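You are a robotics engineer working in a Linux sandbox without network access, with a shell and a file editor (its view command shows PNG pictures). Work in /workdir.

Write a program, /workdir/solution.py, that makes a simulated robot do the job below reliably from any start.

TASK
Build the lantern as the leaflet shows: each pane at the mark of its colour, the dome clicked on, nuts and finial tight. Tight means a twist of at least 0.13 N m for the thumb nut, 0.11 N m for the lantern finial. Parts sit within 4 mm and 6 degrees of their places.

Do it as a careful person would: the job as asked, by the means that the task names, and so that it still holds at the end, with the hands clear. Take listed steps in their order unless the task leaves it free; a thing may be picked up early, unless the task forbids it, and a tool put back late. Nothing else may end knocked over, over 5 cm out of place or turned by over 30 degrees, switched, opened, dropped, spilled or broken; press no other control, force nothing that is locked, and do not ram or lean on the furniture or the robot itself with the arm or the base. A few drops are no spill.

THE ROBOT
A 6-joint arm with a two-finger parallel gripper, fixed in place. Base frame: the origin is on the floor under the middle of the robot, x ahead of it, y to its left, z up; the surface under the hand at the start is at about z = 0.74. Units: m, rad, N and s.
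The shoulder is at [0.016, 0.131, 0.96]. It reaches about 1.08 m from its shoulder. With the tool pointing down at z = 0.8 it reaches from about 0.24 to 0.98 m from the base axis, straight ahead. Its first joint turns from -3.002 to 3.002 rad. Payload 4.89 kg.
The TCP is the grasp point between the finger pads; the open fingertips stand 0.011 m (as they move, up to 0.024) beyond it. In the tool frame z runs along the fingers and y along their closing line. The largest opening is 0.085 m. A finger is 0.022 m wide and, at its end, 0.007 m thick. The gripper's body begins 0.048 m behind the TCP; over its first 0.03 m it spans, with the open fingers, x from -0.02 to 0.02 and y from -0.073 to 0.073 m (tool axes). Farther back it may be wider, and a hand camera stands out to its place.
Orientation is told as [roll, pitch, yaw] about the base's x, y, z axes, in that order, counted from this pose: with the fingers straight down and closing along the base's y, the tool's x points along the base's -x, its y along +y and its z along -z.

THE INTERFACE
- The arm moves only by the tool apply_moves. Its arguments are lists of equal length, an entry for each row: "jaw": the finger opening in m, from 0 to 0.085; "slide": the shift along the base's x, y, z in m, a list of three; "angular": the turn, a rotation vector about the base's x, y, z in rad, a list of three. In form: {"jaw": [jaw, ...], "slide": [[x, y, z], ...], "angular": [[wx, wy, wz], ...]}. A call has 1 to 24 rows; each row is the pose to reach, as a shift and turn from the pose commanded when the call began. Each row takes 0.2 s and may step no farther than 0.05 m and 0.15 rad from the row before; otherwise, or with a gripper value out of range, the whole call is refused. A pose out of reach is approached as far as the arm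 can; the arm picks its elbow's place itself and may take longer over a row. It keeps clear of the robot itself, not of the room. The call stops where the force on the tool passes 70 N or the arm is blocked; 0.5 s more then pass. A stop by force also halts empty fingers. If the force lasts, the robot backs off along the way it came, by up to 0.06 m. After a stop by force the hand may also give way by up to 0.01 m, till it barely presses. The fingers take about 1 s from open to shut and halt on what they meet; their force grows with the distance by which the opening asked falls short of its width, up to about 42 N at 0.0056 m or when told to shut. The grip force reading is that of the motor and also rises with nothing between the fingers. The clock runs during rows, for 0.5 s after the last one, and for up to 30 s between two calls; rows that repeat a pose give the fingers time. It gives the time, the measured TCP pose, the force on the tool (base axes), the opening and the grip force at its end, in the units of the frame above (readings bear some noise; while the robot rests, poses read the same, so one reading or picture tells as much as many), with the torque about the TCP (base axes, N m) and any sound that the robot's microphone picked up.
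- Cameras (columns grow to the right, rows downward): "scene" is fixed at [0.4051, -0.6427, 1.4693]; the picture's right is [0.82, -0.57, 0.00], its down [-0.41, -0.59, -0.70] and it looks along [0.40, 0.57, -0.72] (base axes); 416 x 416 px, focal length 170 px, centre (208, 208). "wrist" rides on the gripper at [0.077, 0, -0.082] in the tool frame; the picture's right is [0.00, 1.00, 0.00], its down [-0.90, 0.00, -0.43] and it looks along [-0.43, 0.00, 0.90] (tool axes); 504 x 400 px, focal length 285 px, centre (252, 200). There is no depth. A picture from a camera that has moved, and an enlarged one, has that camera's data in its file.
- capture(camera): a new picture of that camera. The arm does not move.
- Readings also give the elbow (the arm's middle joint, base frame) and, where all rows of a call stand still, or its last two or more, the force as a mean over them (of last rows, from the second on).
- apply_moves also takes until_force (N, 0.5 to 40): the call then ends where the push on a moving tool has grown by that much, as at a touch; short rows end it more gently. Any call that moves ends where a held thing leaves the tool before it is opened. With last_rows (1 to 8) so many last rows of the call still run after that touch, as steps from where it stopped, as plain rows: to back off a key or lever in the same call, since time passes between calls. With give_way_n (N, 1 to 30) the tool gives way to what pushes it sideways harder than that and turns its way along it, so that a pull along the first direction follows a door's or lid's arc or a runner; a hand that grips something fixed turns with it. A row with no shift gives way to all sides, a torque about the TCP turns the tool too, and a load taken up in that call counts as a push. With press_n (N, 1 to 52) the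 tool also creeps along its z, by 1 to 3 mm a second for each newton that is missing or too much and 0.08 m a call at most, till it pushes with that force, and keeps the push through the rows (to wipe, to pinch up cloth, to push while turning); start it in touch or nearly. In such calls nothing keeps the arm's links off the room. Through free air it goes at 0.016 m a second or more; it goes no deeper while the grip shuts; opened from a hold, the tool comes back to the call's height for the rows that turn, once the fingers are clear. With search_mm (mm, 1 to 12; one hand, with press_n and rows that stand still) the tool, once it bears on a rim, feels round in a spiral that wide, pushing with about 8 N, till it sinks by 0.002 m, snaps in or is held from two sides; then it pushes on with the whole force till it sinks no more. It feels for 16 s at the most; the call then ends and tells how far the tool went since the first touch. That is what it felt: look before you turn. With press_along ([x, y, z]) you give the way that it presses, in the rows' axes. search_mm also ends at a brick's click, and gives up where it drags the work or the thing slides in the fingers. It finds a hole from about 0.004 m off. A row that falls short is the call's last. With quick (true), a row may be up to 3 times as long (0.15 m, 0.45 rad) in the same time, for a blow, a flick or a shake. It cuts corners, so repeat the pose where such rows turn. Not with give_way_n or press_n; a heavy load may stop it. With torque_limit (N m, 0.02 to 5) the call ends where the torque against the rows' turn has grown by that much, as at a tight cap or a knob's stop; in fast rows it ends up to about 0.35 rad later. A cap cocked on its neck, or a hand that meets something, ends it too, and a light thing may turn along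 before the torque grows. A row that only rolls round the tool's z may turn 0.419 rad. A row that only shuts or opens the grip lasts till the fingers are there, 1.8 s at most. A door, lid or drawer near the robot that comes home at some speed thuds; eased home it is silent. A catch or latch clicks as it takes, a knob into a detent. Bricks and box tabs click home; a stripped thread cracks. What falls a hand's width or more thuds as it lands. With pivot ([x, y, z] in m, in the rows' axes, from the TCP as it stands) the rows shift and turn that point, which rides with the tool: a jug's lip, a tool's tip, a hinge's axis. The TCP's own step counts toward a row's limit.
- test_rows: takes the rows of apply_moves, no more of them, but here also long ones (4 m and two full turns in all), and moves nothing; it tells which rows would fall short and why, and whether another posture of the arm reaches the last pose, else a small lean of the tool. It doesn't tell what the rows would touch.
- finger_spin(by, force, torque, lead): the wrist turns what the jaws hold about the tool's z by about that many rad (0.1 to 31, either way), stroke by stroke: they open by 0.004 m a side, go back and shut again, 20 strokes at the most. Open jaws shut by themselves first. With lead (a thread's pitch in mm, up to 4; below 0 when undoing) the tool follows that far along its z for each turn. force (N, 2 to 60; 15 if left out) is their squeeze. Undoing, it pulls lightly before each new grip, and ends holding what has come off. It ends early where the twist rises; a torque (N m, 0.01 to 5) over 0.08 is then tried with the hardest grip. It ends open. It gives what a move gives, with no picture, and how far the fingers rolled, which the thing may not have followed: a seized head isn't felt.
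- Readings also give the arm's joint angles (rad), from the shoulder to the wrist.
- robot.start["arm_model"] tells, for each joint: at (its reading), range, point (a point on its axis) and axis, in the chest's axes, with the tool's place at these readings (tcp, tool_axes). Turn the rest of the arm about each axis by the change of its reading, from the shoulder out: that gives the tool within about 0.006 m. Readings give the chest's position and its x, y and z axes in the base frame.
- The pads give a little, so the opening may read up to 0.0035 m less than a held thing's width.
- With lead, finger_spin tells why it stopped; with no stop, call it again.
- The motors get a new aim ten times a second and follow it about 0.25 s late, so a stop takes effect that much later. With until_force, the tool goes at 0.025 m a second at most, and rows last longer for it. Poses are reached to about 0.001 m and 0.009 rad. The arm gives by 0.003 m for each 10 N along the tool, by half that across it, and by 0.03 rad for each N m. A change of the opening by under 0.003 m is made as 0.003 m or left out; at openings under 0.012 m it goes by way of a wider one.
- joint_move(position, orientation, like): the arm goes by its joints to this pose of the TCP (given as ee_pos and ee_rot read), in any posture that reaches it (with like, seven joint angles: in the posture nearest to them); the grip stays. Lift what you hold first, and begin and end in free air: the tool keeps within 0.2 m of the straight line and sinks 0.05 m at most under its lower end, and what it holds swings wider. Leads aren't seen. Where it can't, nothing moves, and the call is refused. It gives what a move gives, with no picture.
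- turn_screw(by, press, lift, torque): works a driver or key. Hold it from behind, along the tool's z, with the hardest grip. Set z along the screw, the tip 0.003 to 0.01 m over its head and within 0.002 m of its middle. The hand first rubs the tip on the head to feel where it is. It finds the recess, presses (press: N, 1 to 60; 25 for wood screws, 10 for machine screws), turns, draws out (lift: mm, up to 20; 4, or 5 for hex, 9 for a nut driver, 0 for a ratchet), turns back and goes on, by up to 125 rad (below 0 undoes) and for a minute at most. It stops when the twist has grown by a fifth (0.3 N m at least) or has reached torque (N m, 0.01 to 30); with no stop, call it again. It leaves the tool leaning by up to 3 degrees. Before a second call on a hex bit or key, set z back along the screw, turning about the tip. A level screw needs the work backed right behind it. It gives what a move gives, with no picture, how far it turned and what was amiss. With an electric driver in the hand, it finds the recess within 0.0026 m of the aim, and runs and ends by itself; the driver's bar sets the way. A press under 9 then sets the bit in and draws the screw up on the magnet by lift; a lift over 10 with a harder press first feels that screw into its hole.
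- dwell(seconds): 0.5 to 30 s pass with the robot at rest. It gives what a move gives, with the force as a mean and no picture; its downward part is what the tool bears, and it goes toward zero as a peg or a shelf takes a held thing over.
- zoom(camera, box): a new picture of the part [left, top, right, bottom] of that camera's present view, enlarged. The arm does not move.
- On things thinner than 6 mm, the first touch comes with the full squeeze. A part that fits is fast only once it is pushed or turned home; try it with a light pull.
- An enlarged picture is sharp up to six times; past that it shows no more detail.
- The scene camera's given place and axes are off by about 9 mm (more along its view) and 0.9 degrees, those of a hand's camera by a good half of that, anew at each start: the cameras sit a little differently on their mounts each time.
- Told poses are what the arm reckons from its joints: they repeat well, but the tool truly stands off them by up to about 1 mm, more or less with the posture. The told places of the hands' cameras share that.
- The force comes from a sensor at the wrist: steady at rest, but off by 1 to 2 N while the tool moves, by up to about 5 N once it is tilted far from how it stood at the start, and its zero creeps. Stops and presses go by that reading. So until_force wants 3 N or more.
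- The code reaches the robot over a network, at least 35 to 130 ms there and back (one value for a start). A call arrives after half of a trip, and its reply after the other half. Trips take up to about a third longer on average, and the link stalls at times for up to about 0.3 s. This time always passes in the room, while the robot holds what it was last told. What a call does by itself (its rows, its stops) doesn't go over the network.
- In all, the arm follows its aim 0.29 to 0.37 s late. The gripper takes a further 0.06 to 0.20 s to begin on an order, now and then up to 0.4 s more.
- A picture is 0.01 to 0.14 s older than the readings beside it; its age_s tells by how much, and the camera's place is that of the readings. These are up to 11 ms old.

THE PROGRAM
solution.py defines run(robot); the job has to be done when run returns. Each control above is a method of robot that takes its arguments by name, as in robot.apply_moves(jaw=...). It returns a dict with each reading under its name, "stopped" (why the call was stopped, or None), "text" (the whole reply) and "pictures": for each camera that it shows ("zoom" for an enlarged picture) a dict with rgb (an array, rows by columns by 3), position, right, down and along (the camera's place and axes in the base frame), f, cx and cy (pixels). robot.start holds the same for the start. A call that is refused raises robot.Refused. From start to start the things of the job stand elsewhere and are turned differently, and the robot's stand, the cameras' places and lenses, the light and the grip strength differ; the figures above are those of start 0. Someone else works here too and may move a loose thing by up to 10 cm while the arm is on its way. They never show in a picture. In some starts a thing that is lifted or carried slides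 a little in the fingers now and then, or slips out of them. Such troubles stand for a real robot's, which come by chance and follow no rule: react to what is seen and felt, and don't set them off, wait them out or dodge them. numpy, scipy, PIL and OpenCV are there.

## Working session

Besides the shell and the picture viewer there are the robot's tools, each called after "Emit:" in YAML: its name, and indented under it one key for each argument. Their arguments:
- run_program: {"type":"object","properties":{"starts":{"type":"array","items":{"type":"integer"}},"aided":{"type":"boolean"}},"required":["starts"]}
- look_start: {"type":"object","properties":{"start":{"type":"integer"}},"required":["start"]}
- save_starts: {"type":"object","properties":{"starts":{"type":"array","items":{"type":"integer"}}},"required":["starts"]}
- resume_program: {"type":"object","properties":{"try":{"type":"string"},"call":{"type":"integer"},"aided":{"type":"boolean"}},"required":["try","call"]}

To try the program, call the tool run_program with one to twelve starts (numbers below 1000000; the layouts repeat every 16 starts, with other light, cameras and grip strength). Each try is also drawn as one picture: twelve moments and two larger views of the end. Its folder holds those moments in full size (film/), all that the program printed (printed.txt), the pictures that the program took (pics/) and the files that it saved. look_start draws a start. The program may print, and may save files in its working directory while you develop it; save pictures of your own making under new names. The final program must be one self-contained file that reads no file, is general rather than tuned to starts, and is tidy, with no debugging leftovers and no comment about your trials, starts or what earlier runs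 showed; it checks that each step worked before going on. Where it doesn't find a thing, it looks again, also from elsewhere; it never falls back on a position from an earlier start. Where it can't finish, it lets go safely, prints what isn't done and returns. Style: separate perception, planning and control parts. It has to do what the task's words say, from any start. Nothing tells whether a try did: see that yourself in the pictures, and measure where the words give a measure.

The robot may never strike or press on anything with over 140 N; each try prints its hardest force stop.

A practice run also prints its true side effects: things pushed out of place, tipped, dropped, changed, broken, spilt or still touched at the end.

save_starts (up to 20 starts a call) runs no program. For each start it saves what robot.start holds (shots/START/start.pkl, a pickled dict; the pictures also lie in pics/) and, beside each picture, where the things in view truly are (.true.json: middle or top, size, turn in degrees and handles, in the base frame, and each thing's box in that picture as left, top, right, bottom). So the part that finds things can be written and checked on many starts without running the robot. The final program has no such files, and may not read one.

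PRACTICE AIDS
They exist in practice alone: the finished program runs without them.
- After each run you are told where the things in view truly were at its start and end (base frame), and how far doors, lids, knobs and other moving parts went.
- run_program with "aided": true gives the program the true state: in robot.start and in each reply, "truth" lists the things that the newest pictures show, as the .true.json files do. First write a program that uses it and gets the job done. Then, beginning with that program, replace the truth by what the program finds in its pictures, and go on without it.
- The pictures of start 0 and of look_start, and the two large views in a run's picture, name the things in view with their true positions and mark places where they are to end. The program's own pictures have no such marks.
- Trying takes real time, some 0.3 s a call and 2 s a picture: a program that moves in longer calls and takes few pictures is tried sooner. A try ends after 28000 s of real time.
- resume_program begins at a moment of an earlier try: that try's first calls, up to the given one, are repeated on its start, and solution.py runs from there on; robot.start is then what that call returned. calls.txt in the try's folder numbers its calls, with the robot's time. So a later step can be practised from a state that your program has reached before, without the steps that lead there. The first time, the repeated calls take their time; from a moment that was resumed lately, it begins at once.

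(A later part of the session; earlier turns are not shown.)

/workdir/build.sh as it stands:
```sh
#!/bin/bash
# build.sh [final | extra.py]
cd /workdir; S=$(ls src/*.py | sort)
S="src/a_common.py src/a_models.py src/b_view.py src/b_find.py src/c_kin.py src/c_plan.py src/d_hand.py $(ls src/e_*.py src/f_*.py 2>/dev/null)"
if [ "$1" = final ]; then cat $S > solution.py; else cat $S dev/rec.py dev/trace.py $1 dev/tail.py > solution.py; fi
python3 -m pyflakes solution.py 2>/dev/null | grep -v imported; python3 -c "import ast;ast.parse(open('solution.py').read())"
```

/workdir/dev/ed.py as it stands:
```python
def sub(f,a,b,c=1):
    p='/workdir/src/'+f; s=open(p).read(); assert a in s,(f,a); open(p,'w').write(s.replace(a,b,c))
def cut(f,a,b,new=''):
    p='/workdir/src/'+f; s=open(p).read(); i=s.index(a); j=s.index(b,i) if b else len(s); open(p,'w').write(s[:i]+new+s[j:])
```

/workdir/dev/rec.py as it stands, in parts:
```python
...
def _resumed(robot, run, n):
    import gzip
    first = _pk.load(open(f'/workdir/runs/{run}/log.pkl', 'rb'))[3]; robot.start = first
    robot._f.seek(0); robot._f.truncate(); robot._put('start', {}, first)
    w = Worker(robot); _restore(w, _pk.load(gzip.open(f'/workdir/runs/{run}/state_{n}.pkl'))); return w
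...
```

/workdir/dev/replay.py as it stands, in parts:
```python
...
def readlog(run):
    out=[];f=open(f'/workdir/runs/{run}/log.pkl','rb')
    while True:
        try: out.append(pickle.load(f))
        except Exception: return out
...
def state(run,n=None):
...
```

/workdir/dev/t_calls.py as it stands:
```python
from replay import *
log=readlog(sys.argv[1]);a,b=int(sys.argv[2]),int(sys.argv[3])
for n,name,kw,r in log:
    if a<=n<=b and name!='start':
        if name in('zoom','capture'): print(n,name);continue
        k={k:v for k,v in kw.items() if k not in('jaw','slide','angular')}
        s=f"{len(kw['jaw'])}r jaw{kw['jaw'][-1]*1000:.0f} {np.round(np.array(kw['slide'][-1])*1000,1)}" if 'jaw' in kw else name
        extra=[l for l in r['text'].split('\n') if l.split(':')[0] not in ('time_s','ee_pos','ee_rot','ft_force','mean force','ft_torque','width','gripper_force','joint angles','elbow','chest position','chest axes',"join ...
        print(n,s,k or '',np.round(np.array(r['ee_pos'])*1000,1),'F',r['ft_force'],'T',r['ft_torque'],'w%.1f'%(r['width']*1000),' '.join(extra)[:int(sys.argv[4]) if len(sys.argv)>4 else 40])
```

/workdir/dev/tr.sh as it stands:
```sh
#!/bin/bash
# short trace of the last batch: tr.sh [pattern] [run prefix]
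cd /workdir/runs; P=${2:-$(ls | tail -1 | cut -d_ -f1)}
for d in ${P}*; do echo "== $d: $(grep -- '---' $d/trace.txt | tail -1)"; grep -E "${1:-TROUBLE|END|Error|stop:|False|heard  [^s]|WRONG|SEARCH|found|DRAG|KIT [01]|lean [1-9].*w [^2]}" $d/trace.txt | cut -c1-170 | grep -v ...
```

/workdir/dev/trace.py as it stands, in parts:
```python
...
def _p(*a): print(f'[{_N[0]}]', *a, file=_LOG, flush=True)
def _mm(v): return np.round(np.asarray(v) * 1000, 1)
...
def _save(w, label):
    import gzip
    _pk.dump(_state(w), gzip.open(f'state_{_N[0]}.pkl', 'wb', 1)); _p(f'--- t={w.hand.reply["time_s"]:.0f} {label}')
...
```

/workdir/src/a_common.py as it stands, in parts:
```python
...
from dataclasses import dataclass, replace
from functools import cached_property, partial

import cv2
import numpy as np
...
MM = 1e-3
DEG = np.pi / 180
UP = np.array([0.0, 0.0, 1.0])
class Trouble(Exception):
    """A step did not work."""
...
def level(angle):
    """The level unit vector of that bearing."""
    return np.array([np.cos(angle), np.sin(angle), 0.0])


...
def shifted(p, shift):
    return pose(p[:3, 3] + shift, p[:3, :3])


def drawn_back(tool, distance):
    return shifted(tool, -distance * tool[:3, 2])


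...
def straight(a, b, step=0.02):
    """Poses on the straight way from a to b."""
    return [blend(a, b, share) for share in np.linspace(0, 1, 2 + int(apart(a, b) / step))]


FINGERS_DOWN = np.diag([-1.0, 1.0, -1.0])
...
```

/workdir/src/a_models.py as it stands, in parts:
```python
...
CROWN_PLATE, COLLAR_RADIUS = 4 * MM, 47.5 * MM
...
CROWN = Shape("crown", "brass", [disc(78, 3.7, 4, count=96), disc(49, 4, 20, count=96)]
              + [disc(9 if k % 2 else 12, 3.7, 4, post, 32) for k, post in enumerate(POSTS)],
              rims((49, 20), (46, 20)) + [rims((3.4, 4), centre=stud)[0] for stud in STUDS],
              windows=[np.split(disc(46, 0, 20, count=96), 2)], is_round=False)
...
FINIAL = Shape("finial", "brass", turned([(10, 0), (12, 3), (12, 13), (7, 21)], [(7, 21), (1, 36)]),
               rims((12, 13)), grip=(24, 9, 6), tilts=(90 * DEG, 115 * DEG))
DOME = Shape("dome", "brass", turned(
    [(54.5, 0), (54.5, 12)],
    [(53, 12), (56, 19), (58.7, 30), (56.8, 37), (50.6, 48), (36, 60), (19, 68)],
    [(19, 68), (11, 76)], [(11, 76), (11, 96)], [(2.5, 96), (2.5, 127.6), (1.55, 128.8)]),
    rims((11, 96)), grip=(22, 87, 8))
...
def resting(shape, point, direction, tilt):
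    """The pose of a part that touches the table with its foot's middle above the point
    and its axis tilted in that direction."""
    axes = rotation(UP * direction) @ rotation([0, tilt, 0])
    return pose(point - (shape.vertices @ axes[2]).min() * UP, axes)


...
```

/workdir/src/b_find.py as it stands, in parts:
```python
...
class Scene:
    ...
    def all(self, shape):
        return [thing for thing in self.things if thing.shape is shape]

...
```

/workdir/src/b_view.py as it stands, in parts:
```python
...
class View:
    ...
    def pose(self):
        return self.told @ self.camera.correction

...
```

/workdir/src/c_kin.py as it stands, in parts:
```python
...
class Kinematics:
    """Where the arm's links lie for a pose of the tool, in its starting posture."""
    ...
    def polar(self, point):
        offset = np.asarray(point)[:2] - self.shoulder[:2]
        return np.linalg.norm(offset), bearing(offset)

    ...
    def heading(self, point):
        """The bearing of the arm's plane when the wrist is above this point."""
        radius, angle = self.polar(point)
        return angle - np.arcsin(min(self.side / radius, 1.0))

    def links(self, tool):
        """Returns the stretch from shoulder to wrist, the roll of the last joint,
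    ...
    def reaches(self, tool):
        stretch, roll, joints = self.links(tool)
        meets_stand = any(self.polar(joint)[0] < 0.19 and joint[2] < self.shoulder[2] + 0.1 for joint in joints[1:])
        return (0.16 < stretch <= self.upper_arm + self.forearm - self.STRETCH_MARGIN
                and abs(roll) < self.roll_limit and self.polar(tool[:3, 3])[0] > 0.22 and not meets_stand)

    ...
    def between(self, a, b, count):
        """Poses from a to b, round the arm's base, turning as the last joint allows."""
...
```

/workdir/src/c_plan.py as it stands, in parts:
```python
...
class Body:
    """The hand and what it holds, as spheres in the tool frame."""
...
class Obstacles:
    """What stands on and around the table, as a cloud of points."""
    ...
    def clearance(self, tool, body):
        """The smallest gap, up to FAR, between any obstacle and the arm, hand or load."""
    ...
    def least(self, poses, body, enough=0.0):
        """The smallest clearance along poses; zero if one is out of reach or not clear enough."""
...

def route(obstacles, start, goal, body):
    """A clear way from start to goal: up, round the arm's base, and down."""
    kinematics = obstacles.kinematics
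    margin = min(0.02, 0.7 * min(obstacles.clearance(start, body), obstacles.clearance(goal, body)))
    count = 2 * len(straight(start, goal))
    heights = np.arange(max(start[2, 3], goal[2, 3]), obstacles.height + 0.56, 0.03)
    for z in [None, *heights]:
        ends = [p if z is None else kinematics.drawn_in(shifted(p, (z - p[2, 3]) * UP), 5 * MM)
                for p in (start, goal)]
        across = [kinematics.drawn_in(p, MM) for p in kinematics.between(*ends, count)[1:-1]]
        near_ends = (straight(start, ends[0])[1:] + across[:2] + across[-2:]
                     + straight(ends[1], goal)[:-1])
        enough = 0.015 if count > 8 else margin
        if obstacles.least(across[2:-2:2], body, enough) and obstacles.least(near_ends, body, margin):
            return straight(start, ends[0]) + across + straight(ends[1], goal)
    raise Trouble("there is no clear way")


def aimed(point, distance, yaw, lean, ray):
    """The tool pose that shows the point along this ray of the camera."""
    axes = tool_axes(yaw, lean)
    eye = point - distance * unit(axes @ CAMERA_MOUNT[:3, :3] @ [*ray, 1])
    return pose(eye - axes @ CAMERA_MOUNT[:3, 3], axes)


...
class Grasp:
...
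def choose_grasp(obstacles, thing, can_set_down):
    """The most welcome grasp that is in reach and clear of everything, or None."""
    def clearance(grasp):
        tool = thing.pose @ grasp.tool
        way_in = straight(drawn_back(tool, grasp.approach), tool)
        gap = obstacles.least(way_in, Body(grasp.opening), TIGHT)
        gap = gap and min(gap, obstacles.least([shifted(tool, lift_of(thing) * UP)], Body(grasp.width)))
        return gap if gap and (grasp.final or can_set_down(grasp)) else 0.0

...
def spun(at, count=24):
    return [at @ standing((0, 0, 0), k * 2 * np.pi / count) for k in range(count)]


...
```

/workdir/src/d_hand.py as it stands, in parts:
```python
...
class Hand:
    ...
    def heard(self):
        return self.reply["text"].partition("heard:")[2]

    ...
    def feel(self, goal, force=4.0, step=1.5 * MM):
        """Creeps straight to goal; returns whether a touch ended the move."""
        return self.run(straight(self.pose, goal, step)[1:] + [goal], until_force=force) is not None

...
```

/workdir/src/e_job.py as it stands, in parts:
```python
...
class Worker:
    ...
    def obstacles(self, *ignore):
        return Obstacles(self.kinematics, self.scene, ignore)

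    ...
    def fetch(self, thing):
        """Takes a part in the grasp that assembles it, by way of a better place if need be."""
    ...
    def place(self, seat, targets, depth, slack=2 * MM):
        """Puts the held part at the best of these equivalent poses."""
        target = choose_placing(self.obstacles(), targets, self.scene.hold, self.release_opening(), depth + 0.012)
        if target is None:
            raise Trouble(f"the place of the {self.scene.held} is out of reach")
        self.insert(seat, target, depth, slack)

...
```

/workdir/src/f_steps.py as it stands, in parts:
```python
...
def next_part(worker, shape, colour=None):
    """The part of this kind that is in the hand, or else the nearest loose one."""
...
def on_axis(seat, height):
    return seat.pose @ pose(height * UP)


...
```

```bash
cd /workdir; dev/tr.sh; tail -40 runs/036_start72/trace.txt | cut -c1-200
```

```text
== 036_start65: [487] --- t=905 [(18, 'finial')]
[55]   WRONG rack [0.728 0.661 0.754]
[212]   grasp red pane [0.723 0.627 0.747] lean 15 w 4
[252]   grasp yellow pane [0.734 0.698 0.747] lean 30 w 4
[293]   grasp blue pane [0.745 0.77  0.747] lean 40 w 4
[520]     heard  pop
[523] END
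== 036_start69: [425] --- t=815 [(18, 'finial')]
[244]   grasp blue pane [0.815 0.538 0.748] lean 15 w 52
[460] END
== 036_start70: [460] --- t=868 [(18, 'finial')]
[234]   grasp yellow pane [0.649 0.705 0.748] lean 15 w 4
[274]   grasp blue pane [0.66  0.777 0.748] lean 30 w 4
[519] END
== 036_start71: [415] --- t=733 [(18, 'finial')]
[453] END
== 036_start72: [439] --- t=815 [(18, 'finial')]
[217]   grasp yellow pane [0.74  0.634 0.748] lean 15 w 4
[256]   grasp blue pane [0.763 0.702 0.748] lean 30 w 4
[414]     stop: stopped in row 7: the force on the tool passed its limit at 70 N (the readings are from af [-0.56 -1.17 18.43]
[457] TROUBLE there is no clear way
[458] TROUBLE there is no clear way
[458] TROUBLE there is no clear way
[458] TROUBLE there is no clear way
[458] TROUBLE there is no clear way
[459] END
== 036_start79: [535] --- t=962 [(18, 'finial')]
[52]   DRAG cage [-28.6 -18.4   0. ] 45.0
[67]   grasp candle holder [0.811 0.647 0.74 ] lean 30 w 32
[215]   grasp green pane [0.52  0.82  0.748] lean 15 w 52
[255]   grasp red pane [0.717 0.691 0.748] lean 15 w 4
[294]   grasp yellow pane [0.726 0.763 0.748] lean 30 w 4
[332]   DRAG rack [-22.9 -25.2   0. ] 0.0
[348]   grasp blue pane [0.713 0.808 0.748] lean 40 w 4
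[577] END
[409]   hold dome [ 0.8  0.  -0.2] r[-0.   0.4  0. ] 0.76 215 w21.8
[409]      true-held [-0.4  2.  -0.2] tilt 0 yaw 6.6
[413]   lower 1.4 [ 0.3 -0.9 -0.8]
[414]     stop: stopped in row 7: the force on the tool passed its limit at 70 N (the readings are from af [-0.56 -1.17 18.43]
[414]     heard  snap
stops so far: 1, the hardest at 70 N
stopped in row 7: the force on the tool passed its limit at 70 N (the readings are from after the stop); the commanded pose is now the measured one
[414]   press (35,) {} ' snap\nstops so far: 1, the hardest at 70 N\nstopped in row 7: the force on the tool passed its limit at 70 N (the readings are from after the stop); the commanded pose is now 
[417]   refit dome [0.4 1.  0. ] r[0. 0. 0.] 0.65 192
[417]   shows dome True
[417] --- t=779 [(17, 'bead')]
[417]   grasp bead [0.946 0.151 0.74 ] lean 0 w 28
[420]   refit bead [ 0.8 -0.1  0. ] r[0. 0. 0.] 0.90 361
[427]   hold bead [-0.1 -0.4  0. ] r[ 0.   0.1 -0. ] 0.93 412 w27.2
[427]      true-held [-0.6  1.9  0.3] tilt 0 yaw 31.7
[430]   refit stud [0.5 1.  0. ] r[0. 0. 0.] 0.96 91
[432]   hold bead [-0.  0.  0.] r[ 0.  0. -0.] 0.95 419 w27.2
[432]      true-held [-0.3  2.1  0.3] tilt 1 yaw 31.4
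[436]   lower 1.0 [ 0.1 -1.2  1.3]
[439]   refit bead [0.6 0.4 0. ] r[0. 0. 0.] 0.98 397
[439]   shows bead True
[439] --- t=815 [(18, 'finial')]
[439]   grasp finial [ 0.91  -0.097  0.752] lean 90 w 24
[441]   refit finial [ 1.3 -0.1  0. ] r[-0.   0.   0.7] 0.99 203
[446]   hold finial [ 0.2 -0.3 -0. ] r[ 0.   0.1 -0. ] 1.00 275 w24.0
[446]      true-held [-1.3  1.   0.4] tilt 90 yaw 5.6
[450]   hold finial [-0.   0.   0.1] r[ 0.   0.1 -0. ] 0.99 273 w24.0
[450]      true-held [1.2 0.2 1. ] tilt 90 yaw -10.7
[454]   lower 0.4 [ 0.  -1.   1.2]
[456]   grasp finial [ 0.649 -0.275  0.752] lean 45 w 24
[457] TROUBLE there is no clear way
[458]   grasp finial [ 0.649 -0.275  0.752] lean 45 w 24
[458] TROUBLE there is no clear way
[458]   grasp finial [ 0.649 -0.275  0.752] lean 45 w 24
[458] TROUBLE there is no clear way
[458]   grasp finial [ 0.649 -0.275  0.752] lean 45 w 24
[458] TROUBLE there is no clear way
[458]   grasp finial [ 0.649 -0.275  0.752] lean 45 w 24
[458] TROUBLE there is no clear way
[459] END
```

```bash
cd /workdir && tail -32 runs/036_start65/trace.txt | cut -c1-200; cd dev; python3 t_calls.py 036_start65 510 523 200;  python3 t_calls.py 036_start72 410 417 200; grep -h "press (35" ../runs/03[026]*/trace.txt | cut -c1-150; grep -n "rack" ../runs/036_start65/trace.txt | head -20
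```

```text
[466]   refit dome [0.1 0.1 0. ] r[0. 0. 0.] 0.72 215
[466]   shows dome True
[466] --- t=870 [(17, 'bead')]
[466]   grasp bead [ 0.651 -0.14   0.739] lean 0 w 28
[469]   refit bead [0.2 0.2 0. ] r[0. 0. 0.] 0.99 401
[475]   hold bead [-0.5  0.4 -0. ] r[ 0.   0.1 -0. ] 0.97 451 w28.1
[475]      true-held [ 0.1  0.4 -1.3] tilt 0 yaw -27.9
[478]   refit stud [0.2 0.1 0. ] r[0. 0. 0.] 0.98 99
[480]   hold bead [ 0.1  0.  -0.1] r[ 0.  0. -0.] 0.99 459 w28.1
[480]      true-held [-0.4 -0.3 -0.8] tilt 0 yaw -27.7
[484]   lower 0.3 [ 0.5  1.4 -0.3]
[487]   refit bead [-0.4 -0.1  0. ] r[0. 0. 0.] 0.96 390
[487]   shows bead True
[487] --- t=905 [(18, 'finial')]
[487]   grasp finial [ 0.716 -0.03   0.751] lean 45 w 24
[489]   refit finial [-1.8  0.8  0. ] r[ 0.  0. -1.] 0.94 301
[494]   hold finial [0.7 0.3 0.1] r[-0.   0.1  0. ] 0.81 352 w24.0
[494]      true-held [-3.2 -0.   1.6] tilt 90 yaw -8.6
[497]   hold finial [-2.   0.1  2.6] r[ 0.   0.2 -0. ] 0.97 398 w24.0
[497]      true-held [ 0.8 -1.2 -0.9] tilt 0 yaw -0.4
[501]   lower -0.6 [ 1.7  3.5 -1.3]
[503]   grasp finial [ 0.785 -0.194  0.739] lean 0 w 24
[506]   refit finial [ 0.4 -0.1  0. ] r[0. 0. 0.] 0.95 245
[512]   hold finial [0.2 0.4 0. ] r[ 0.  -0.1 -0. ] 0.95 275 w22.8
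[512]      true-held [-1.3 -0.4 -0.3] tilt 0 yaw 39.4
[516]   refit stud [0.  0.3 0. ] r[0. 0. 0.] 0.96 52
[518]   hold finial [-0.1  0.   0.2] r[ 0.  -0.1  0. ] 0.94 273 w22.8
[518]      true-held [-1.6 -0.7 -0.3] tilt 1 yaw 39.4
[520]     heard  pop
stopped in row 15: the force on the tool changed by as much as was asked; the commanded pose now lies on the row's line, as far along as the tool got
[520]   lower 2.6 [ 0.4  0.4 -3.3]
[523] END
510 2r jaw42 [0.5 0.1 0.3]  [ 785.3 -193.   766.6] F [0.3, 0.5, -0.9] T [-0.07, 0.03, -0.01] w41.7 
511 2r jaw0 [0. 0. 0.]  [ 785.3 -193.   766.7] F [0.4, 0.5, -0.7] T [-0.09, 0.06, 0.0] w22.8 
512 zoom
513 5r jaw0 [ 0.  0. 15.]  [ 785.1 -192.8  781.4] F [1.2, 1.5, -1.6] T [-0.23, 0.18, -0.03] w22.8 
514 24r jaw0 [-168.2  543.8  264.5]  [ 616.9  350.2 1046. ] F [1.2, 0.3, -1.1] T [-0.06, 0.17, -0.02] w22.8 
515 1r jaw0 [-0.   0.8 -0.1]  [ 617.3  350.8 1045.4] F [0.8, 0.3, -0.8] T [-0.03, 0.11, -0.01] w22.8 
516 zoom
517 4r jaw0 [ -0.3   0.3 -11.4]  [ 616.7  351.4 1034.2] F [0.3, 0.6, -1.4] T [-0.09, 0.05, 0.01] w22.8 
518 zoom
519 4r jaw0 [ 0.1  0.  -6.7]  [ 616.7  351.3 1027.6] F [0.0, 1.2, -0.6] T [-0.16, 0.0, 0.01] w22.8 
520 24r jaw0 [  0.1  -0.1 -17.7] {'until_force': 4.0} [ 616.5  351.  1019.5] F [0.4, 0.4, -3.3] T [-0.09, 0.07, -0.01] w22.8 heard: pop stopped in row 15: the force on the tool changed by as much as was asked; the commanded pose now lies on the row's line, as far along as the tool got
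521 2r jaw37 [0. 0. 0.]  [ 616.6  351.4 1020. ] F [0.6, 0.7, -0.7] T [-0.13, 0.09, 0.01] w36.4 
522 6r jaw37 [ 0.2 -0.3 46.3]  [ 617.3  351.5 1065.6] F [1.3, 0.6, -1.5] T [-0.09, 0.2, -0.01] w36.4 
523 7r jaw37 [ 0.   0.  93.9]  [ 617.1  351.3 1160.1] F [0.9, 0.9, -0.6] T [-0.14, 0.12, -0.03] w36.4 
410 4r jaw0 [ 0.7 -0.1 -6.3]  [735.5 319.7 990.4] F [-0.3, -0.9, -1.0] T [0.09, -0.05, 0.01] w21.8 
411 2r jaw0 [-0.6  0.1 -0.8]  [735.4 319.6 989.4] F [-0.3, -1.1, -0.8] T [0.12, -0.04, 0.01] w21.8 
412 7r jaw0 [ -0.5   0.2 -16.8] {'until_force': 6.0} [734.6 319.9 972.7] F [-0.1, -1.2, -1.0] T [0.13, -0.01, 0.01] w21.8 
413 15r jaw0 [  0.3  -0.1 -11.1] {'until_force': 4.0} [734.8 319.9 970. ] F [0.3, -0.9, -0.8] T [0.13, -0.01, 0.01] w21.8 stopped in row 8: the force on the tool changed by as much as was asked; the commanded pose now lies on the row's line, as far along as the tool got
414 10r jaw0 [0. 0. 0.] {'press_n': 35} [734.8 320.2 965.9] F [-0.8, -2.8, 1.6] T [0.09, -0.08, -0.02] w21.8 heard: snap stops so far: 1, the hardest at 70 N stopped in row 7: the force on the tool passed its limit at 70 N (the readings are from after the stop); the commanded pose is now the measured one
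415 2r jaw36 [0. 0. 0.]  [735.  320.5 966. ] F [0.1, -0.8, 0.8] T [0.05, 0.01, 0.0] w35.8 stops so far: 1, the hardest at 70 N
416 7r jaw36 [-0.8  0.  63.9]  [ 734.9  320.4 1029. ] F [0.0, -1.5, -0.1] T [0.18, 0.0, -0.02] w35.8 stops so far: 1, the hardest at 70 N
417 zoom
[469]   press (35,) {} ' snap' [722.5 360.5 966.1] [-0.51 -0.78  2.83]
[431]   press (35,) {} ' snap' [595.6 104.2 965.7] [ 2.1  -2.95  0.47]
[412]   press (35,) {} ' snap' [610.   24.8 966.3] [ 2.77 -0.32  2.74]
[433]   press (35,) {} ' snap' [734.  323.1 966. ] [ 1.37 -1.58  2.3 ]
[429]   press (35,) {} ' snap' [696.4 365.4 967. ] [-0.08  0.25  3.29]
[418]   press (35,) {} ' snap' [644.3 365.8 965.9] [-0.07 -1.12  2.04]
[420]   press (35,) {} ' snap' [347.8 558.  966.2] [0.07 2.03 2.45]
[417]   press (35,) {} ' snap' [384.8 462.  964.6] [-0.36  2.78  1.52]
[463]   press (35,) {} ' snap' [617.1 350.6 965.3] [-0.65  0.7   3.41]
[402]   press (35,) {} ' snap' [597.9 103.8 966.2] [-0.13 -0.36  3.97]
[435]   press (35,) {} ' snap' [519.7 344.8 966.5] [ 0.43 -0.65  4.86]
[390]   press (35,) {} ' snap' [610.3  25.6 965.9] [-0.48 -2.47  3.47]
[414]   press (35,) {} ' snap\nstops so far: 1, the hardest at 70 N\nstopped in row 7: the force on the tool passed its limit at 70 N (the readings ar
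[509]   press (35,) {} ' snap' [735.5 435.2 966.1] [0.55 2.6  3.14]
2:[53]   refit rack [-0.5 -0.4  0. ] r[0.  0.  0.1] 1.00 131
3:[55]   refit rack [-0.2 -0.6  0. ] r[0.  0.  0.1] 1.00 131
5:[55]   WRONG rack [0.728 0.661 0.754]
31:[100]   refit rack [0.  0.9 0. ] r[ 0.   0.  -0.1] 1.00 108
39:[123]   refit rack [0.1 0.  0. ] r[ 0.   0.  -0.1] 0.94 76
47:[144]   refit rack [0.7 1.7 0. ] r[ 0.   0.  -0.1] 0.95 77
58:[172]   refit rack [-0.5 -0.1  0. ] r[0.  0.  0.1] 1.00 124
66:[193]   refit rack [ 0.4 -0.7  0. ] r[0. 0. 0.] 0.99 155
74:[215]   refit rack [-0.2  0.   0. ] r[ 0.  0. -0.] 1.00 106
76:[223]   refit rack [-0.1  0.7  0. ] r[0. 0. 0.] 1.00 126
80:[233]   refit rack [ 0.1 -0.1  0. ] r[ 0.   0.  -0.2] 0.96 77
88:[255]   refit rack [ 0.3 -0.   0. ] r[ 0.  0. -0.] 1.00 192
90:[264]   refit rack [-0.1  1.1  0. ] r[0. 0. 0.] 1.00 141
94:[275]   refit rack [-0.1 -0.8  0. ] r[ 0.   0.  -0.1] 0.99 77
102:[296]   refit rack [-0.8 -2.9  0. ] r[ 0.   0.  -0.1] 1.00 156
104:[305]   refit rack [-0.1  1.1  0. ] r[0.  0.  0.1] 1.00 109
108:[315]   refit rack [-0.2 -1.1  0. ] r[ 0.   0.  -0.1] 0.95 75
```

```bash
cd /workdir && grep -l " pop" runs/*/trace.txt; for f in runs/0[23]*/trace.txt; do awk '/finial/ && /---/ {on=1} on && /lower/ {l=$0} END {if (l) print FILENAME, l}' $f; done; echo; grep -A30 "thumb nut [1-4]')" runs/036*/trace.txt | grep lower | awk '{print $3, $4,$5,$6,$7}' | tr '\n' ';'; grep -o '"[^"]*dome[^}]*' runs/036_start65/*.json | head -3; ls runs/036_start65
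```

```text
runs/023_start27/trace.txt
runs/036_start65/trace.txt
runs/021_start4/trace.txt [418]   lower 1.0 [ 1.7 -0.2  0.8]
runs/022_start2/trace.txt [478]   lower -1.5 [-0.2  0.1  0.2]
runs/023_start17/trace.txt [534]   lower -0.8 [0.5 0.5 0.8]
runs/023_start19/trace.txt [538]   lower -0.2 [0.8 1.1 0.7]
runs/023_start26/trace.txt [490]   lower 0.1 [ 0.4 -0.3  0.5]
runs/023_start27/trace.txt [634]   lower 2.0 [-1.5 -0.4 -2.7]
runs/028_start27/trace.txt [562]   lower 0.3 [-1.4 -1.   0.3]
runs/030_start32/trace.txt [547]   lower 0.6 [0.1 0.  0.5]
runs/030_start37/trace.txt [488]   lower 0.3 [ 0.4 -0.7  1.2]
runs/030_start40/trace.txt [512]   lower 2.0 [-0.6 -0.7 -0.8]
runs/030_start41/trace.txt [493]   lower 0.1 [0.3 0.3 0.2]
runs/030_start45/trace.txt [479]   lower 0.7 [-0.7 -1.1  0. ]
runs/032_start60/trace.txt [496]   lower 0.1 [ 0.2 -0.1  1. ]
runs/032_start62/trace.txt [498]   lower 0.7 [0.3 0.1 0.4]
runs/036_start65/trace.txt [520]   lower 2.6 [ 0.4  0.4 -3.3]
runs/036_start69/trace.txt [457]   lower 0.4 [-1.8 -0.1  0.5]
runs/036_start70/trace.txt [516]   lower 2.4 [-0.2 -1.2 -0.6]
runs/036_start71/trace.txt [450]   lower 0.3 [0.1 0.5 0.2]
runs/036_start72/trace.txt [454]   lower 0.4 [ 0.  -1.   1.2]
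runs/036_start79/trace.txt [574]   lower 0.2 [0.  1.2 0.2]

-0.4 [ 0.3 -0.1 1.;0.7 [ 0.4 1.3 -0.7];0.3 [ 0.4 -0.4 -0.4];1.0 [0.7 0.4 0.3] ;1.9 [ 0.7 1.5 -2.2];0.3 [ 0.5 1.4 -0.3];-0.3 [-1.2 -0.7 -2.1] ;0.1 [-1.3 -0.3 1.3] ;0.7 [-0.6 -0.1 0.6] ;0.0 [-0.6 0.1 0.4] ;2.2 [-1.5 -0.2 -1.2] ;0.3 [-1. -0.6 1.1] ;0.4 [ 0.4 0. -0.4];0.6 [-1. 1.2 0. ];0.2 [ 0. -0.3 -0.7];0.8 [ 0.2 -0.5 -0.8];1.7 [ 0.1 0.1 -2.8];0.8 [-0.1 -0.6 0.7] ;1.3 [ 0.5 1.8 -0.2];0.6 [-2.1 0. 0.4] ;0.6 [-1.4 0.7 -0.7] ;-0.3 [ 0. -1.2 -0.8];1.5 [-0.2 0. -0.6] ;0.7 [-0.8 -0.6 -0.1] ;0.1 [ 0.7 -2.7 1.;0.6 [-0.4 -1.4 0.4] ;-0.1 [ 0. -0.6 0.9];0.2 [ 0. -0.9 0.3];1.4 [ 0.3 -0.9 -0.8];0.8 [0.7 0.5 1.2] ;0.1 [0.4 0.3 0.1] ;-0.1 [ 0.1 -1.1 0.3];0.0 [1.6 0. 0.5] ;2.0 [ 0.5 0.7 -1.2];0.7 [0.5 0.7 0.1] ;calls.txt
film
film.png
fits.pkl
log.pkl
pics
printed.txt
solution.py
state_0.pkl
state_120.pkl
state_141.pkl
state_169.pkl
state_190.pkl
state_212.pkl
state_252.pkl
state_293.pkl
state_342.pkl
state_364.pkl
state_384.pkl
state_403.pkl
state_422.pkl
state_442.pkl
state_466.pkl
state_487.pkl
state_55.pkl
state_77.pkl
state_97.pkl
trace.txtgrep: runs/036_start65/*.json: No such file or directory
```

```bash
cd /workdir/dev && cat > t22.py <<'EOF'
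from replay import *
run='036_start72';log=readlog(run);cam,sc=state(run,439);K=Kinematics(log[0][3])
L={n:(name,kw,r) for n,name,kw,r in log if name!='note'}
def P(n):
    r=L[n][2];return pose(r['ee_pos'],Rotation.from_euler('xyz',r['ee_rot']).as_matrix()@FINGERS_DOWN)
start=P(457);print(start,L[457][2]['joint angles'])
fin=sc.all(FINIAL)[0]
p=np.array([0.649,-0.275,0.752]);mid=np.array([0.627,-0.279,0])
for turn in (0.5,-0.5,1.,-1.):
  for tilt in FINIAL.tilts:
    fin.pose=resting(FINIAL,p*[1,1,0]+sc.height*UP,K.heading(p)+np.pi+turn,tilt)
    if np.linalg.norm((fin.middle-mid)[:2])>0.01 or tilt>2: continue
    g=choose_grasp(Obstacles(K,sc,[fin]),fin,lambda g:True)
    goal=drawn_back(fin.pose@g.tool,g.approach);print(turn,g.lean/DEG,goal,K.links(goal)[:2],K.links(start)[:2])
    ob=Obstacles(K,sc);b=Body(g.opening)
    print(ob.clearance(start,b),ob.clearance(goal,b))
    for q in K.between(shifted(start,.1*UP),shifted(goal,.1*UP),20): print(q[:3,3],np.round(K.links(q)[:2],3),K.reaches(q),round(ob.clearance(q,b),3))
EOF
python3 t22.py
```

```text
[[ 0.9367  0.35   -0.0019  0.6375]
 [ 0.35   -0.9367 -0.0007 -0.2794]
 [-0.002   0.     -1.      0.8012]
 [ 0.      0.      0.      1.    ]] [-0.66, 0.602, 0.0, 1.717, 2.318, 1.571, 2.122]
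0.5 45.0 [[ 0.6998 -0.1438  0.6998  0.5848]
 [-0.1017 -0.9896 -0.1017 -0.2657]
 [ 0.7071  0.     -0.7071  0.8042]
 [ 0.      0.      0.      1.    ]] (np.float64(0.3295617105035397), np.float64(-2.5415903922127345)) (np.float64(0.5343431568952427), np.float64(-2.1237533498431063))
0.02066255479918266 0.04
[ 0.6375 -0.2794  0.9012] [ 0.559 -2.124] True 0.04
[ 0.6347 -0.2787  0.9014] [ 0.546 -2.14 ] True 0.04
[ 0.6319 -0.278   0.9015] [ 0.533 -2.158] True 0.04
[ 0.6291 -0.2774  0.9017] [ 0.52  -2.175] True 0.04
[ 0.6263 -0.2767  0.9018] [ 0.507 -2.193] True 0.04
[ 0.6236 -0.276   0.902 ] [ 0.494 -2.211] True 0.04
[ 0.6208 -0.2753  0.9022] [ 0.481 -2.23 ] True 0.04
[ 0.618  -0.2746  0.9023] [ 0.468 -2.25 ] True 0.04
[ 0.6152 -0.2738  0.9025] [ 0.456 -2.27 ] True 0.04
[ 0.6124 -0.2731  0.9026] [ 0.443 -2.291] True 0.04
[ 0.6097 -0.2724  0.9028] [ 0.431 -2.312] True 0.04
[ 0.6069 -0.2717  0.903 ] [ 0.419 -2.334] True 0.04
[ 0.6041 -0.2709  0.9031] [ 0.407 -2.356] True 0.04
[ 0.6013 -0.2702  0.9033] [ 0.395 -2.38 ] True 0.04
[ 0.5986 -0.2695  0.9034] [ 0.384 -2.404] True 0.04
[ 0.5958 -0.2687  0.9036] [ 0.372 -2.429] True 0.04
[ 0.593  -0.268   0.9038] [ 0.362 -2.456] True 0.04
[ 0.5903 -0.2672  0.9039] [ 0.351 -2.483] True 0.04
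[ 0.5875 -0.2664  0.9041] [ 0.341 -2.512] True 0.04
[ 0.5848 -0.2657  0.9042] [ 0.332 -2.542] True 0.04
1.0 45.0 [[-0.6628 -0.3482  0.6628  0.5881]
 [-0.2462  0.9374  0.2462 -0.2976]
 [-0.7071  0.     -0.7071  0.8042]
 [ 0.      0.      0.      1.    ]] (np.float64(0.39641016248598526), np.float64(1.3191536017422052)) (np.float64(0.5343431568952427), np.float64(-2.1237533498431063))
0.02370656101005444 0.013573192311303717
[ 0.6375 -0.2794  0.9012] [ 0.559 -2.124] True 0.04
[ 0.6349 -0.2805  0.9014] [ 0.55  -1.941] True 0.04
[ 0.6323 -0.2816  0.9015] [ 0.541 -1.759] True 0.04
[ 0.6297 -0.2826  0.9017] [ 0.532 -1.577] True 0.04
[ 0.6271 -0.2837  0.9018] [ 0.523 -1.395] True 0.04
[ 0.6245 -0.2847  0.902 ] [ 0.514 -1.214] True 0.04
[ 0.6219 -0.2857  0.9022] [ 0.505 -1.032] True 0.04
[ 0.6193 -0.2867  0.9023] [ 0.497 -0.851] True 0.039
[ 0.6167 -0.2877  0.9025] [ 0.488 -0.67 ] True 0.038
[ 0.6141 -0.2887  0.9026] [ 0.48 -0.49] True 0.037
[ 0.6115 -0.2896  0.9028] [ 0.472 -0.309] True 0.03
[ 0.6089 -0.2906  0.903 ] [ 0.464 -0.128] True 0.022
[ 0.6063 -0.2915  0.9031] [0.456 0.052] True 0.016
[ 0.6037 -0.2924  0.9033] [0.449 0.233] True 0.011
[ 0.6011 -0.2933  0.9034] [0.442 0.413] True 0.008
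[ 0.5985 -0.2942  0.9036] [0.434 0.594] True 0.006
[ 0.5959 -0.2951  0.9038] [0.428 0.775] True 0.006
[ 0.5933 -0.2959  0.9039] [0.421 0.956] True 0.008
[ 0.5907 -0.2968  0.9041] [0.414 1.137] True 0.01
[ 0.5881 -0.2976  0.9042] [0.408 1.319] True 0.014
```

```bash
cd /workdir/dev && cat fake.py; ls; ls ../shots; cat ../shots/0/pics/*scene.true.json | head -c 1500
```

```text
import os
os.environ['SRC']='a_common.py a_models.py b_view.py b_find.py c_kin.py c_plan.py d_hand.py e_job.py f_steps.py'
from replay import *
import resource
def rss(): return resource.getrusage(resource.RUSAGE_SELF).ru_maxrss//1024
class End(BaseException): pass
class Fake:
    class Refused(Exception): pass
    def __init__(s,run):
        s.f=open(f'/workdir/runs/{run}/log.pkl','rb');s.start=pickle.load(s.f)[3];s.n=0;s.t=time.process_time();s.slow=[];s.T={}
    def __getattr__(s,name):
        def call(**kw):
            dt=time.process_time()-s.t
            if dt>2: s.slow.append((s.n,round(dt,1),rss()))
            try: n,nm,k,r=pickle.load(s.f)
            except Exception: raise End('log ends')
            if nm!=name: raise End(f'diverged at {n}: {name} vs {nm}')
            for t in r.get('truth') or []: s.T[(t['name'],tuple(t['centre']))]=t
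            s.n=n;s.t=time.process_time();return r
        return call
if __name__=='__main__':
    R=Fake(sys.argv[1]);print('base',rss());w=Worker(R)
    try: w.get_bearings()
    except End as e: print(e)
    print(R.n,R.slow,'peak',rss(),'cpu',time.process_time(),len(w.scene.things))
base0.py
cal1.py
cal2.py
cal_005_start3.pkl
cal_006_start3.pkl
cal_006_start5.pkl
cal_006_start8.pkl
ed.py
fake.py
fing.py
layouts.py
lib.py
m_s.png
m_w.png
mont.py
nospin.py
panes.pkl
r2.py
rec.py
rect.py
replay.py
stats.py
studs.pkl
survey_collect.py
t1.py
t10.py
t11.py
t12.py
t13.py
t14.py
t15.py
t16.py
t17.py
t18.py
t19.py
t2.py
t20.py
t21.py
t22.py
t3.py
t4.py
t5.py
t6.py
t7.py
t8.py
t9.py
t_calls.py
t_find.py
t_ov.py
t_prof.py
t_show.py
t_table.py
tail.py
tr.sh
trace.py
v.png
v1.png
v2.png
x1.py
x2.py
0
1
10
11
12
13
14
15
2
3
4
5
6
7
8
9
{"time_s": 0.0, "things": [{"name": "lantern cage", "centre": [0.722, 0.36, 0.807], "size": [0.177, 0.177, 0.135], "yaw": -88.0, "tilt": 0, "foot_top_z": [0.74, 0.875], "box": [149, 157, 178, 186]}, {"name": "lantern pane", "centre": [0.52, 0.626, 0.798], "size": [0.004, 0.052, 0.1], "yaw": 11.0, "tilt": 0, "foot_top_z": [0.748, 0.848]}, {"name": "lantern pane", "centre": [0.533, 0.555, 0.798], "size": [0.004, 0.052, 0.1], "yaw": 11.0, "tilt": 0, "foot_top_z": [0.748, 0.848], "box": [124, 161, 131, 173]}, {"name": "lantern pane", "centre": [0.547, 0.484, 0.798], "size": [0.004, 0.052, 0.1], "yaw": 11.0, "tilt": 0, "foot_top_z": [0.748, 0.848], "box": [128, 164, 136, 177]}, {"name": "lantern pane", "centre": [0.78, 0.747, 0.798], "size": [0.004, 0.052, 0.1], "yaw": 21.0, "tilt": 0, "foot_top_z": [0.748, 0.848], "box": [147, 142, 154, 153]}, {"name": "lantern pane", "centre": [0.806, 0.68, 0.798], "size": [0.004, 0.052, 0.1], "yaw": 21.0, "tilt": 0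, "foot_top_z": [0.748, 0.848], "box": [153, 144, 160, 155]}, {"name": "lantern pane", "centre": [0.833, 0.613, 0.798], "size": [0.004, 0.052, 0.1], "yaw": 21.0, "tilt": 0, "foot_top_z": [0.748, 0.848], "box": [159, 146, 166, 157]}, {"name": "lantern pane", "centre": [0.859, 0.546, 0.798], "size": [0.004, 0.052, 0.1], "yaw": 21.0, "tilt": 0, "foot_top_z": [0.748, 0.848], "box": [166, 149, 173, 160]}, {"name": "candle holder", "centre": [0.892, 0.349, 0.774], "size": [0.033, 0.033, 0.068], "yaw": 17.0, "tilt": 0, "foot_top_z": [0.74, 0
```

```bash
cd /workdir/dev && python3 - <<'EOF'
from ed import *
cut('c_plan.py','def route(obstacles','def aimed(','''def route(obstacles, start, goal, body):
    """A clear way from start to goal: up, round the arm's base, and down. If the hand has no
    room to turn on that way, it is drawn in first."""
    def way_out(end, z, inward):
        raised = end if z is None else kinematics.drawn_in(shifted(end, (z - end[2, 3]) * UP), 5 * MM)
        drawn_in = shifted(raised, -inward * level(kinematics.polar(raised[:3, 3])[1]))
        return straight(end, raised)[1:] + straight(raised, drawn_in)[1:]

    kinematics = obstacles.kinematics
    margin = min(0.02, 0.7 * min(obstacles.clearance(start, body), obstacles.clearance(goal, body)))
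    count = 2 * len(straight(start, goal))
    heights = np.arange(max(start[2, 3], goal[2, 3]), obstacles.height + 0.56, 0.03)
    for inward, z in product((0.0, 0.06, 0.14), [None, *heights]):
        out, back = way_out(start, z, inward), way_out(goal, z, inward)[::-1]
        across = [kinematics.drawn_in(p, MM) for p in kinematics.between(out[-1], back[0], count)[1:-1]]
        if (obstacles.least(across[2:-2:2], body, 0.015 if count > 8 else margin)
                and obstacles.least(out + across[:2] + across[-2:] + back, body, margin)):
            return out + across + back + [goal]
    raise Trouble("there is no clear way")


''')
sub('a_common.py','from functools import cached_property, partial\n','from functools import cached_property, partial\nfrom itertools import product\n')
EOF
cat > x3.py <<'EOF'

def run(robot):
    worker = _resumed(robot, '036_start65', 442); scene = worker.scene; hand = worker.hand
    crown, dome = scene.all(CROWN)[0], next_part(worker, DOME)
    worker.fetch(dome)
    worker.place(crown, spun(on_axis(crown, CROWN_PLATE)), CROWN.height - CROWN_PLATE, 6 * MM)
    for rep in range(2):
        for f in (7, 10, 13, 16, 20, 24, 28, 33, 38):
            hand.feel(shifted(hand.pose, -0.019 * UP), f, 0.85 * MM); _p('push', f, _mm(hand.pose[:3, 3]), hand.force, repr(hand.heard[:12]))
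            if 'snap' in hand.heard: break
        for f in (5, 7, 10, 13, 16, 20):
            hand.feel(shifted(hand.pose, 0.009 * UP), f, 0.85 * MM); _p('pull', f, _mm(hand.pose[:3, 3]), hand.force, repr(hand.heard[:12]), hand.reply['stopped'])
            if 'pop' in hand.heard or not hand.reply['stopped']: break
        hand.feel(shifted(hand.pose, -0.015 * UP), 4, 0.85 * MM)
    hand.feel(shifted(hand.pose, -0.019 * UP), 35, 0.85 * MM); _p('push', 35, _mm(hand.pose[:3, 3]), hand.force, repr(hand.heard[:12]), hand.reply['stopped'])
    _save(worker, 'end')
EOF
cd .. && ./build.sh dev/x3.py
```

```text
(no output)
```

Emit:
resume_program:
  try: "036_start65"
  call: 442
  aided: true

```text
start 65: the program ran to its end; ended at 941 s after 45 calls; force stops 0; side effects: lantern dome is still touched; picture: runs/037_start65/film.png
truly, at the start (base frame, m): lantern cage middle [0.618, 0.35, 0.807], turned -111.0 degrees; lantern pane middle [0.526, 0.76, 0.798], turned 15.0 degrees; lantern pane middle [0.544, 0.69, 0.798], turned 15.0 degrees; lantern pane middle [0.563, 0.621, 0.798], turned 15.0 degrees; lantern pane middle [0.581, 0.551, 0.798], turned 15.0 degrees; lantern pane middle [0.746, 0.769, 0.798], turned -9.0 degrees; lantern pane middle [0.724, 0.627, 0.798], turned -9.0 degrees; lantern pane middle [0.713, 0.555, 0.798], turned -9.0 degrees; candle holder middle [0.812, 0.513, 0.774], turned 178.0 degrees; short candle middle [0.798, 0.36, 0.769], turned -22.0 degrees; lantern crown middle [0.615, 0.116, 0.75], turned -86.0 degrees; lantern bead middle [0.652, -0.14, 0.752], turned 62.0 degrees; thumb nut middle [0.456, -0.07, 0.751], turned -158.0 degrees; thumb nut middle [0.53, -0.143, 0.751], turned 174.0 degrees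; lantern dome middle [0.819, 0.079, 0.804], turned -82.0 degrees; lantern finial middle [0.7, -0.023, 0.752], turned 161.0 degrees
truly, at the end (base frame, m): lantern cage middle [0.617, 0.351, 0.807], turned -110.0 degrees; lantern pane middle [0.648, 0.283, 0.81], turned -65.0 degrees; lantern pane middle [0.55, 0.319, 0.81], turned -155.0 degrees; lantern pane middle [0.591, 0.28, 0.81], turned -110.0 degrees; lantern crown middle [0.617, 0.35, 0.872], turned -109.0 degrees; lantern bead middle [0.652, -0.14, 0.752], turned 62.0 degrees; thumb nut middle [0.613, 0.432, 0.882], turned 137.0 degrees; thumb nut middle [0.536, 0.347, 0.882], turned 78.0 degrees; thumb nut middle [0.621, 0.27, 0.882], turned 169.0 degrees; lantern dome middle [0.617, 0.35, 0.931], turned -57.0 degrees; lantern finial middle [0.7, -0.023, 0.752], turned 161.0 degrees; pane holder middle [0.553, 0.655, 0.755], turned -75.0 degrees; pane holder middle [0.729, 0.662, 0.755], turned -99.0 degrees; leaflet middle [1.008, 0.296, 0.873], turned -91.0 degrees
```

```bash
cd /workdir; cat runs/037_start65/trace.txt | cut -c1-150 | grep -E "push|pull|lower"
```

```text
[461]   lower 1.1 [ 1.3  0.9 -2.2]
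[462] push 7 [616.3 349.7 968.8] [ 1.3  0.6 -0.4] ''
[463] push 10 [616.3 349.7 968.8] [1.6 1.  0.4] ''
[464] push 13 [616.4 349.8 968.8] [1.1 0.7 0.6] ''
[465] push 16 [616.4 349.8 968.8] [0.8 1.  0.9] ''
[466] push 20 [616.2 349.5 967.4] [-0.3  1.5 -1.3] ' snap\nstoppe'
[467] pull 5 [616.4 349.4 971.3] [ 0.8  1.4 -4.8] '' stopped in row 8: the force on the tool changed by as much as was asked; the commanded pose now l
[468] pull 7 [616.7 349.8 971.8] [ 0.4  1.6 -5. ] '' stopped in row 7: the force on the tool changed by as much as was asked; the commanded pose now l
[469] pull 10 [617.  349.8 972. ] [ 0.4  0.9 -5.2] '' stopped in row 8: the force on the tool changed by as much as was asked; the commanded pose now 
[470] pull 13 [616.2 349.8 979.8] [ 1.7  0.9 -6.7] '' None
[472] push 7 [616.6 349.3 967.4] [ 0.2  1.2 -0.9] ''
[473] push 10 [616.6 349.3 967.4] [ 0.7  1.3 -0.4] ''
[474] push 13 [616.6 349.3 967.4] [ 0.4  1.1 -0.2] ''
[475] push 16 [616.6 349.3 967.3] [ 0.6  1.1 -0.6] ''
[476] push 20 [616.6 349.3 967.3] [ 0.6  1.3 -0.1] ''
[477] push 24 [617.  349.5 965.9] [ 1.1  0.7 -2. ] ''
[478] push 28 [617.1 349.5 965.4] [0.9 0.9 0.2] ''
[479] push 33 [616.8 349.8 965.3] [1.7 1.9 0.8] ''
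[480] push 38 [616.7 349.7 965.2] [1.2 2.1 0.5] ''
[481] pull 5 [616.4 349.4 969.5] [ 0.5  1.1 -6.1] '' stopped in row 10: the force on the tool changed by as much as was asked; the commanded pose now 
[482] pull 7 [616.6 349.7 969.9] [ 0.4  1.4 -6.5] '' stopped in row 7: the force on the tool changed by as much as was asked; the commanded pose now l
[483] pull 10 [616.9 349.9 969.9] [ 0.2  1.3 -6.4] '' stopped in row 8: the force on the tool changed by as much as was asked; the commanded pose now 
[484] pull 13 [616.9 349.7 970. ] [ 0.4  1.5 -6.8] '' stopped in row 9: the force on the tool changed by as much as was asked; the commanded pose now 
[485] pull 16 [616.6 349.5 977.5] [ 0.4  1.2 -7.7] '' None
[487] push 35 [616.8 349.6 965.4] [-4.5 -0.3 23. ] '' None
```

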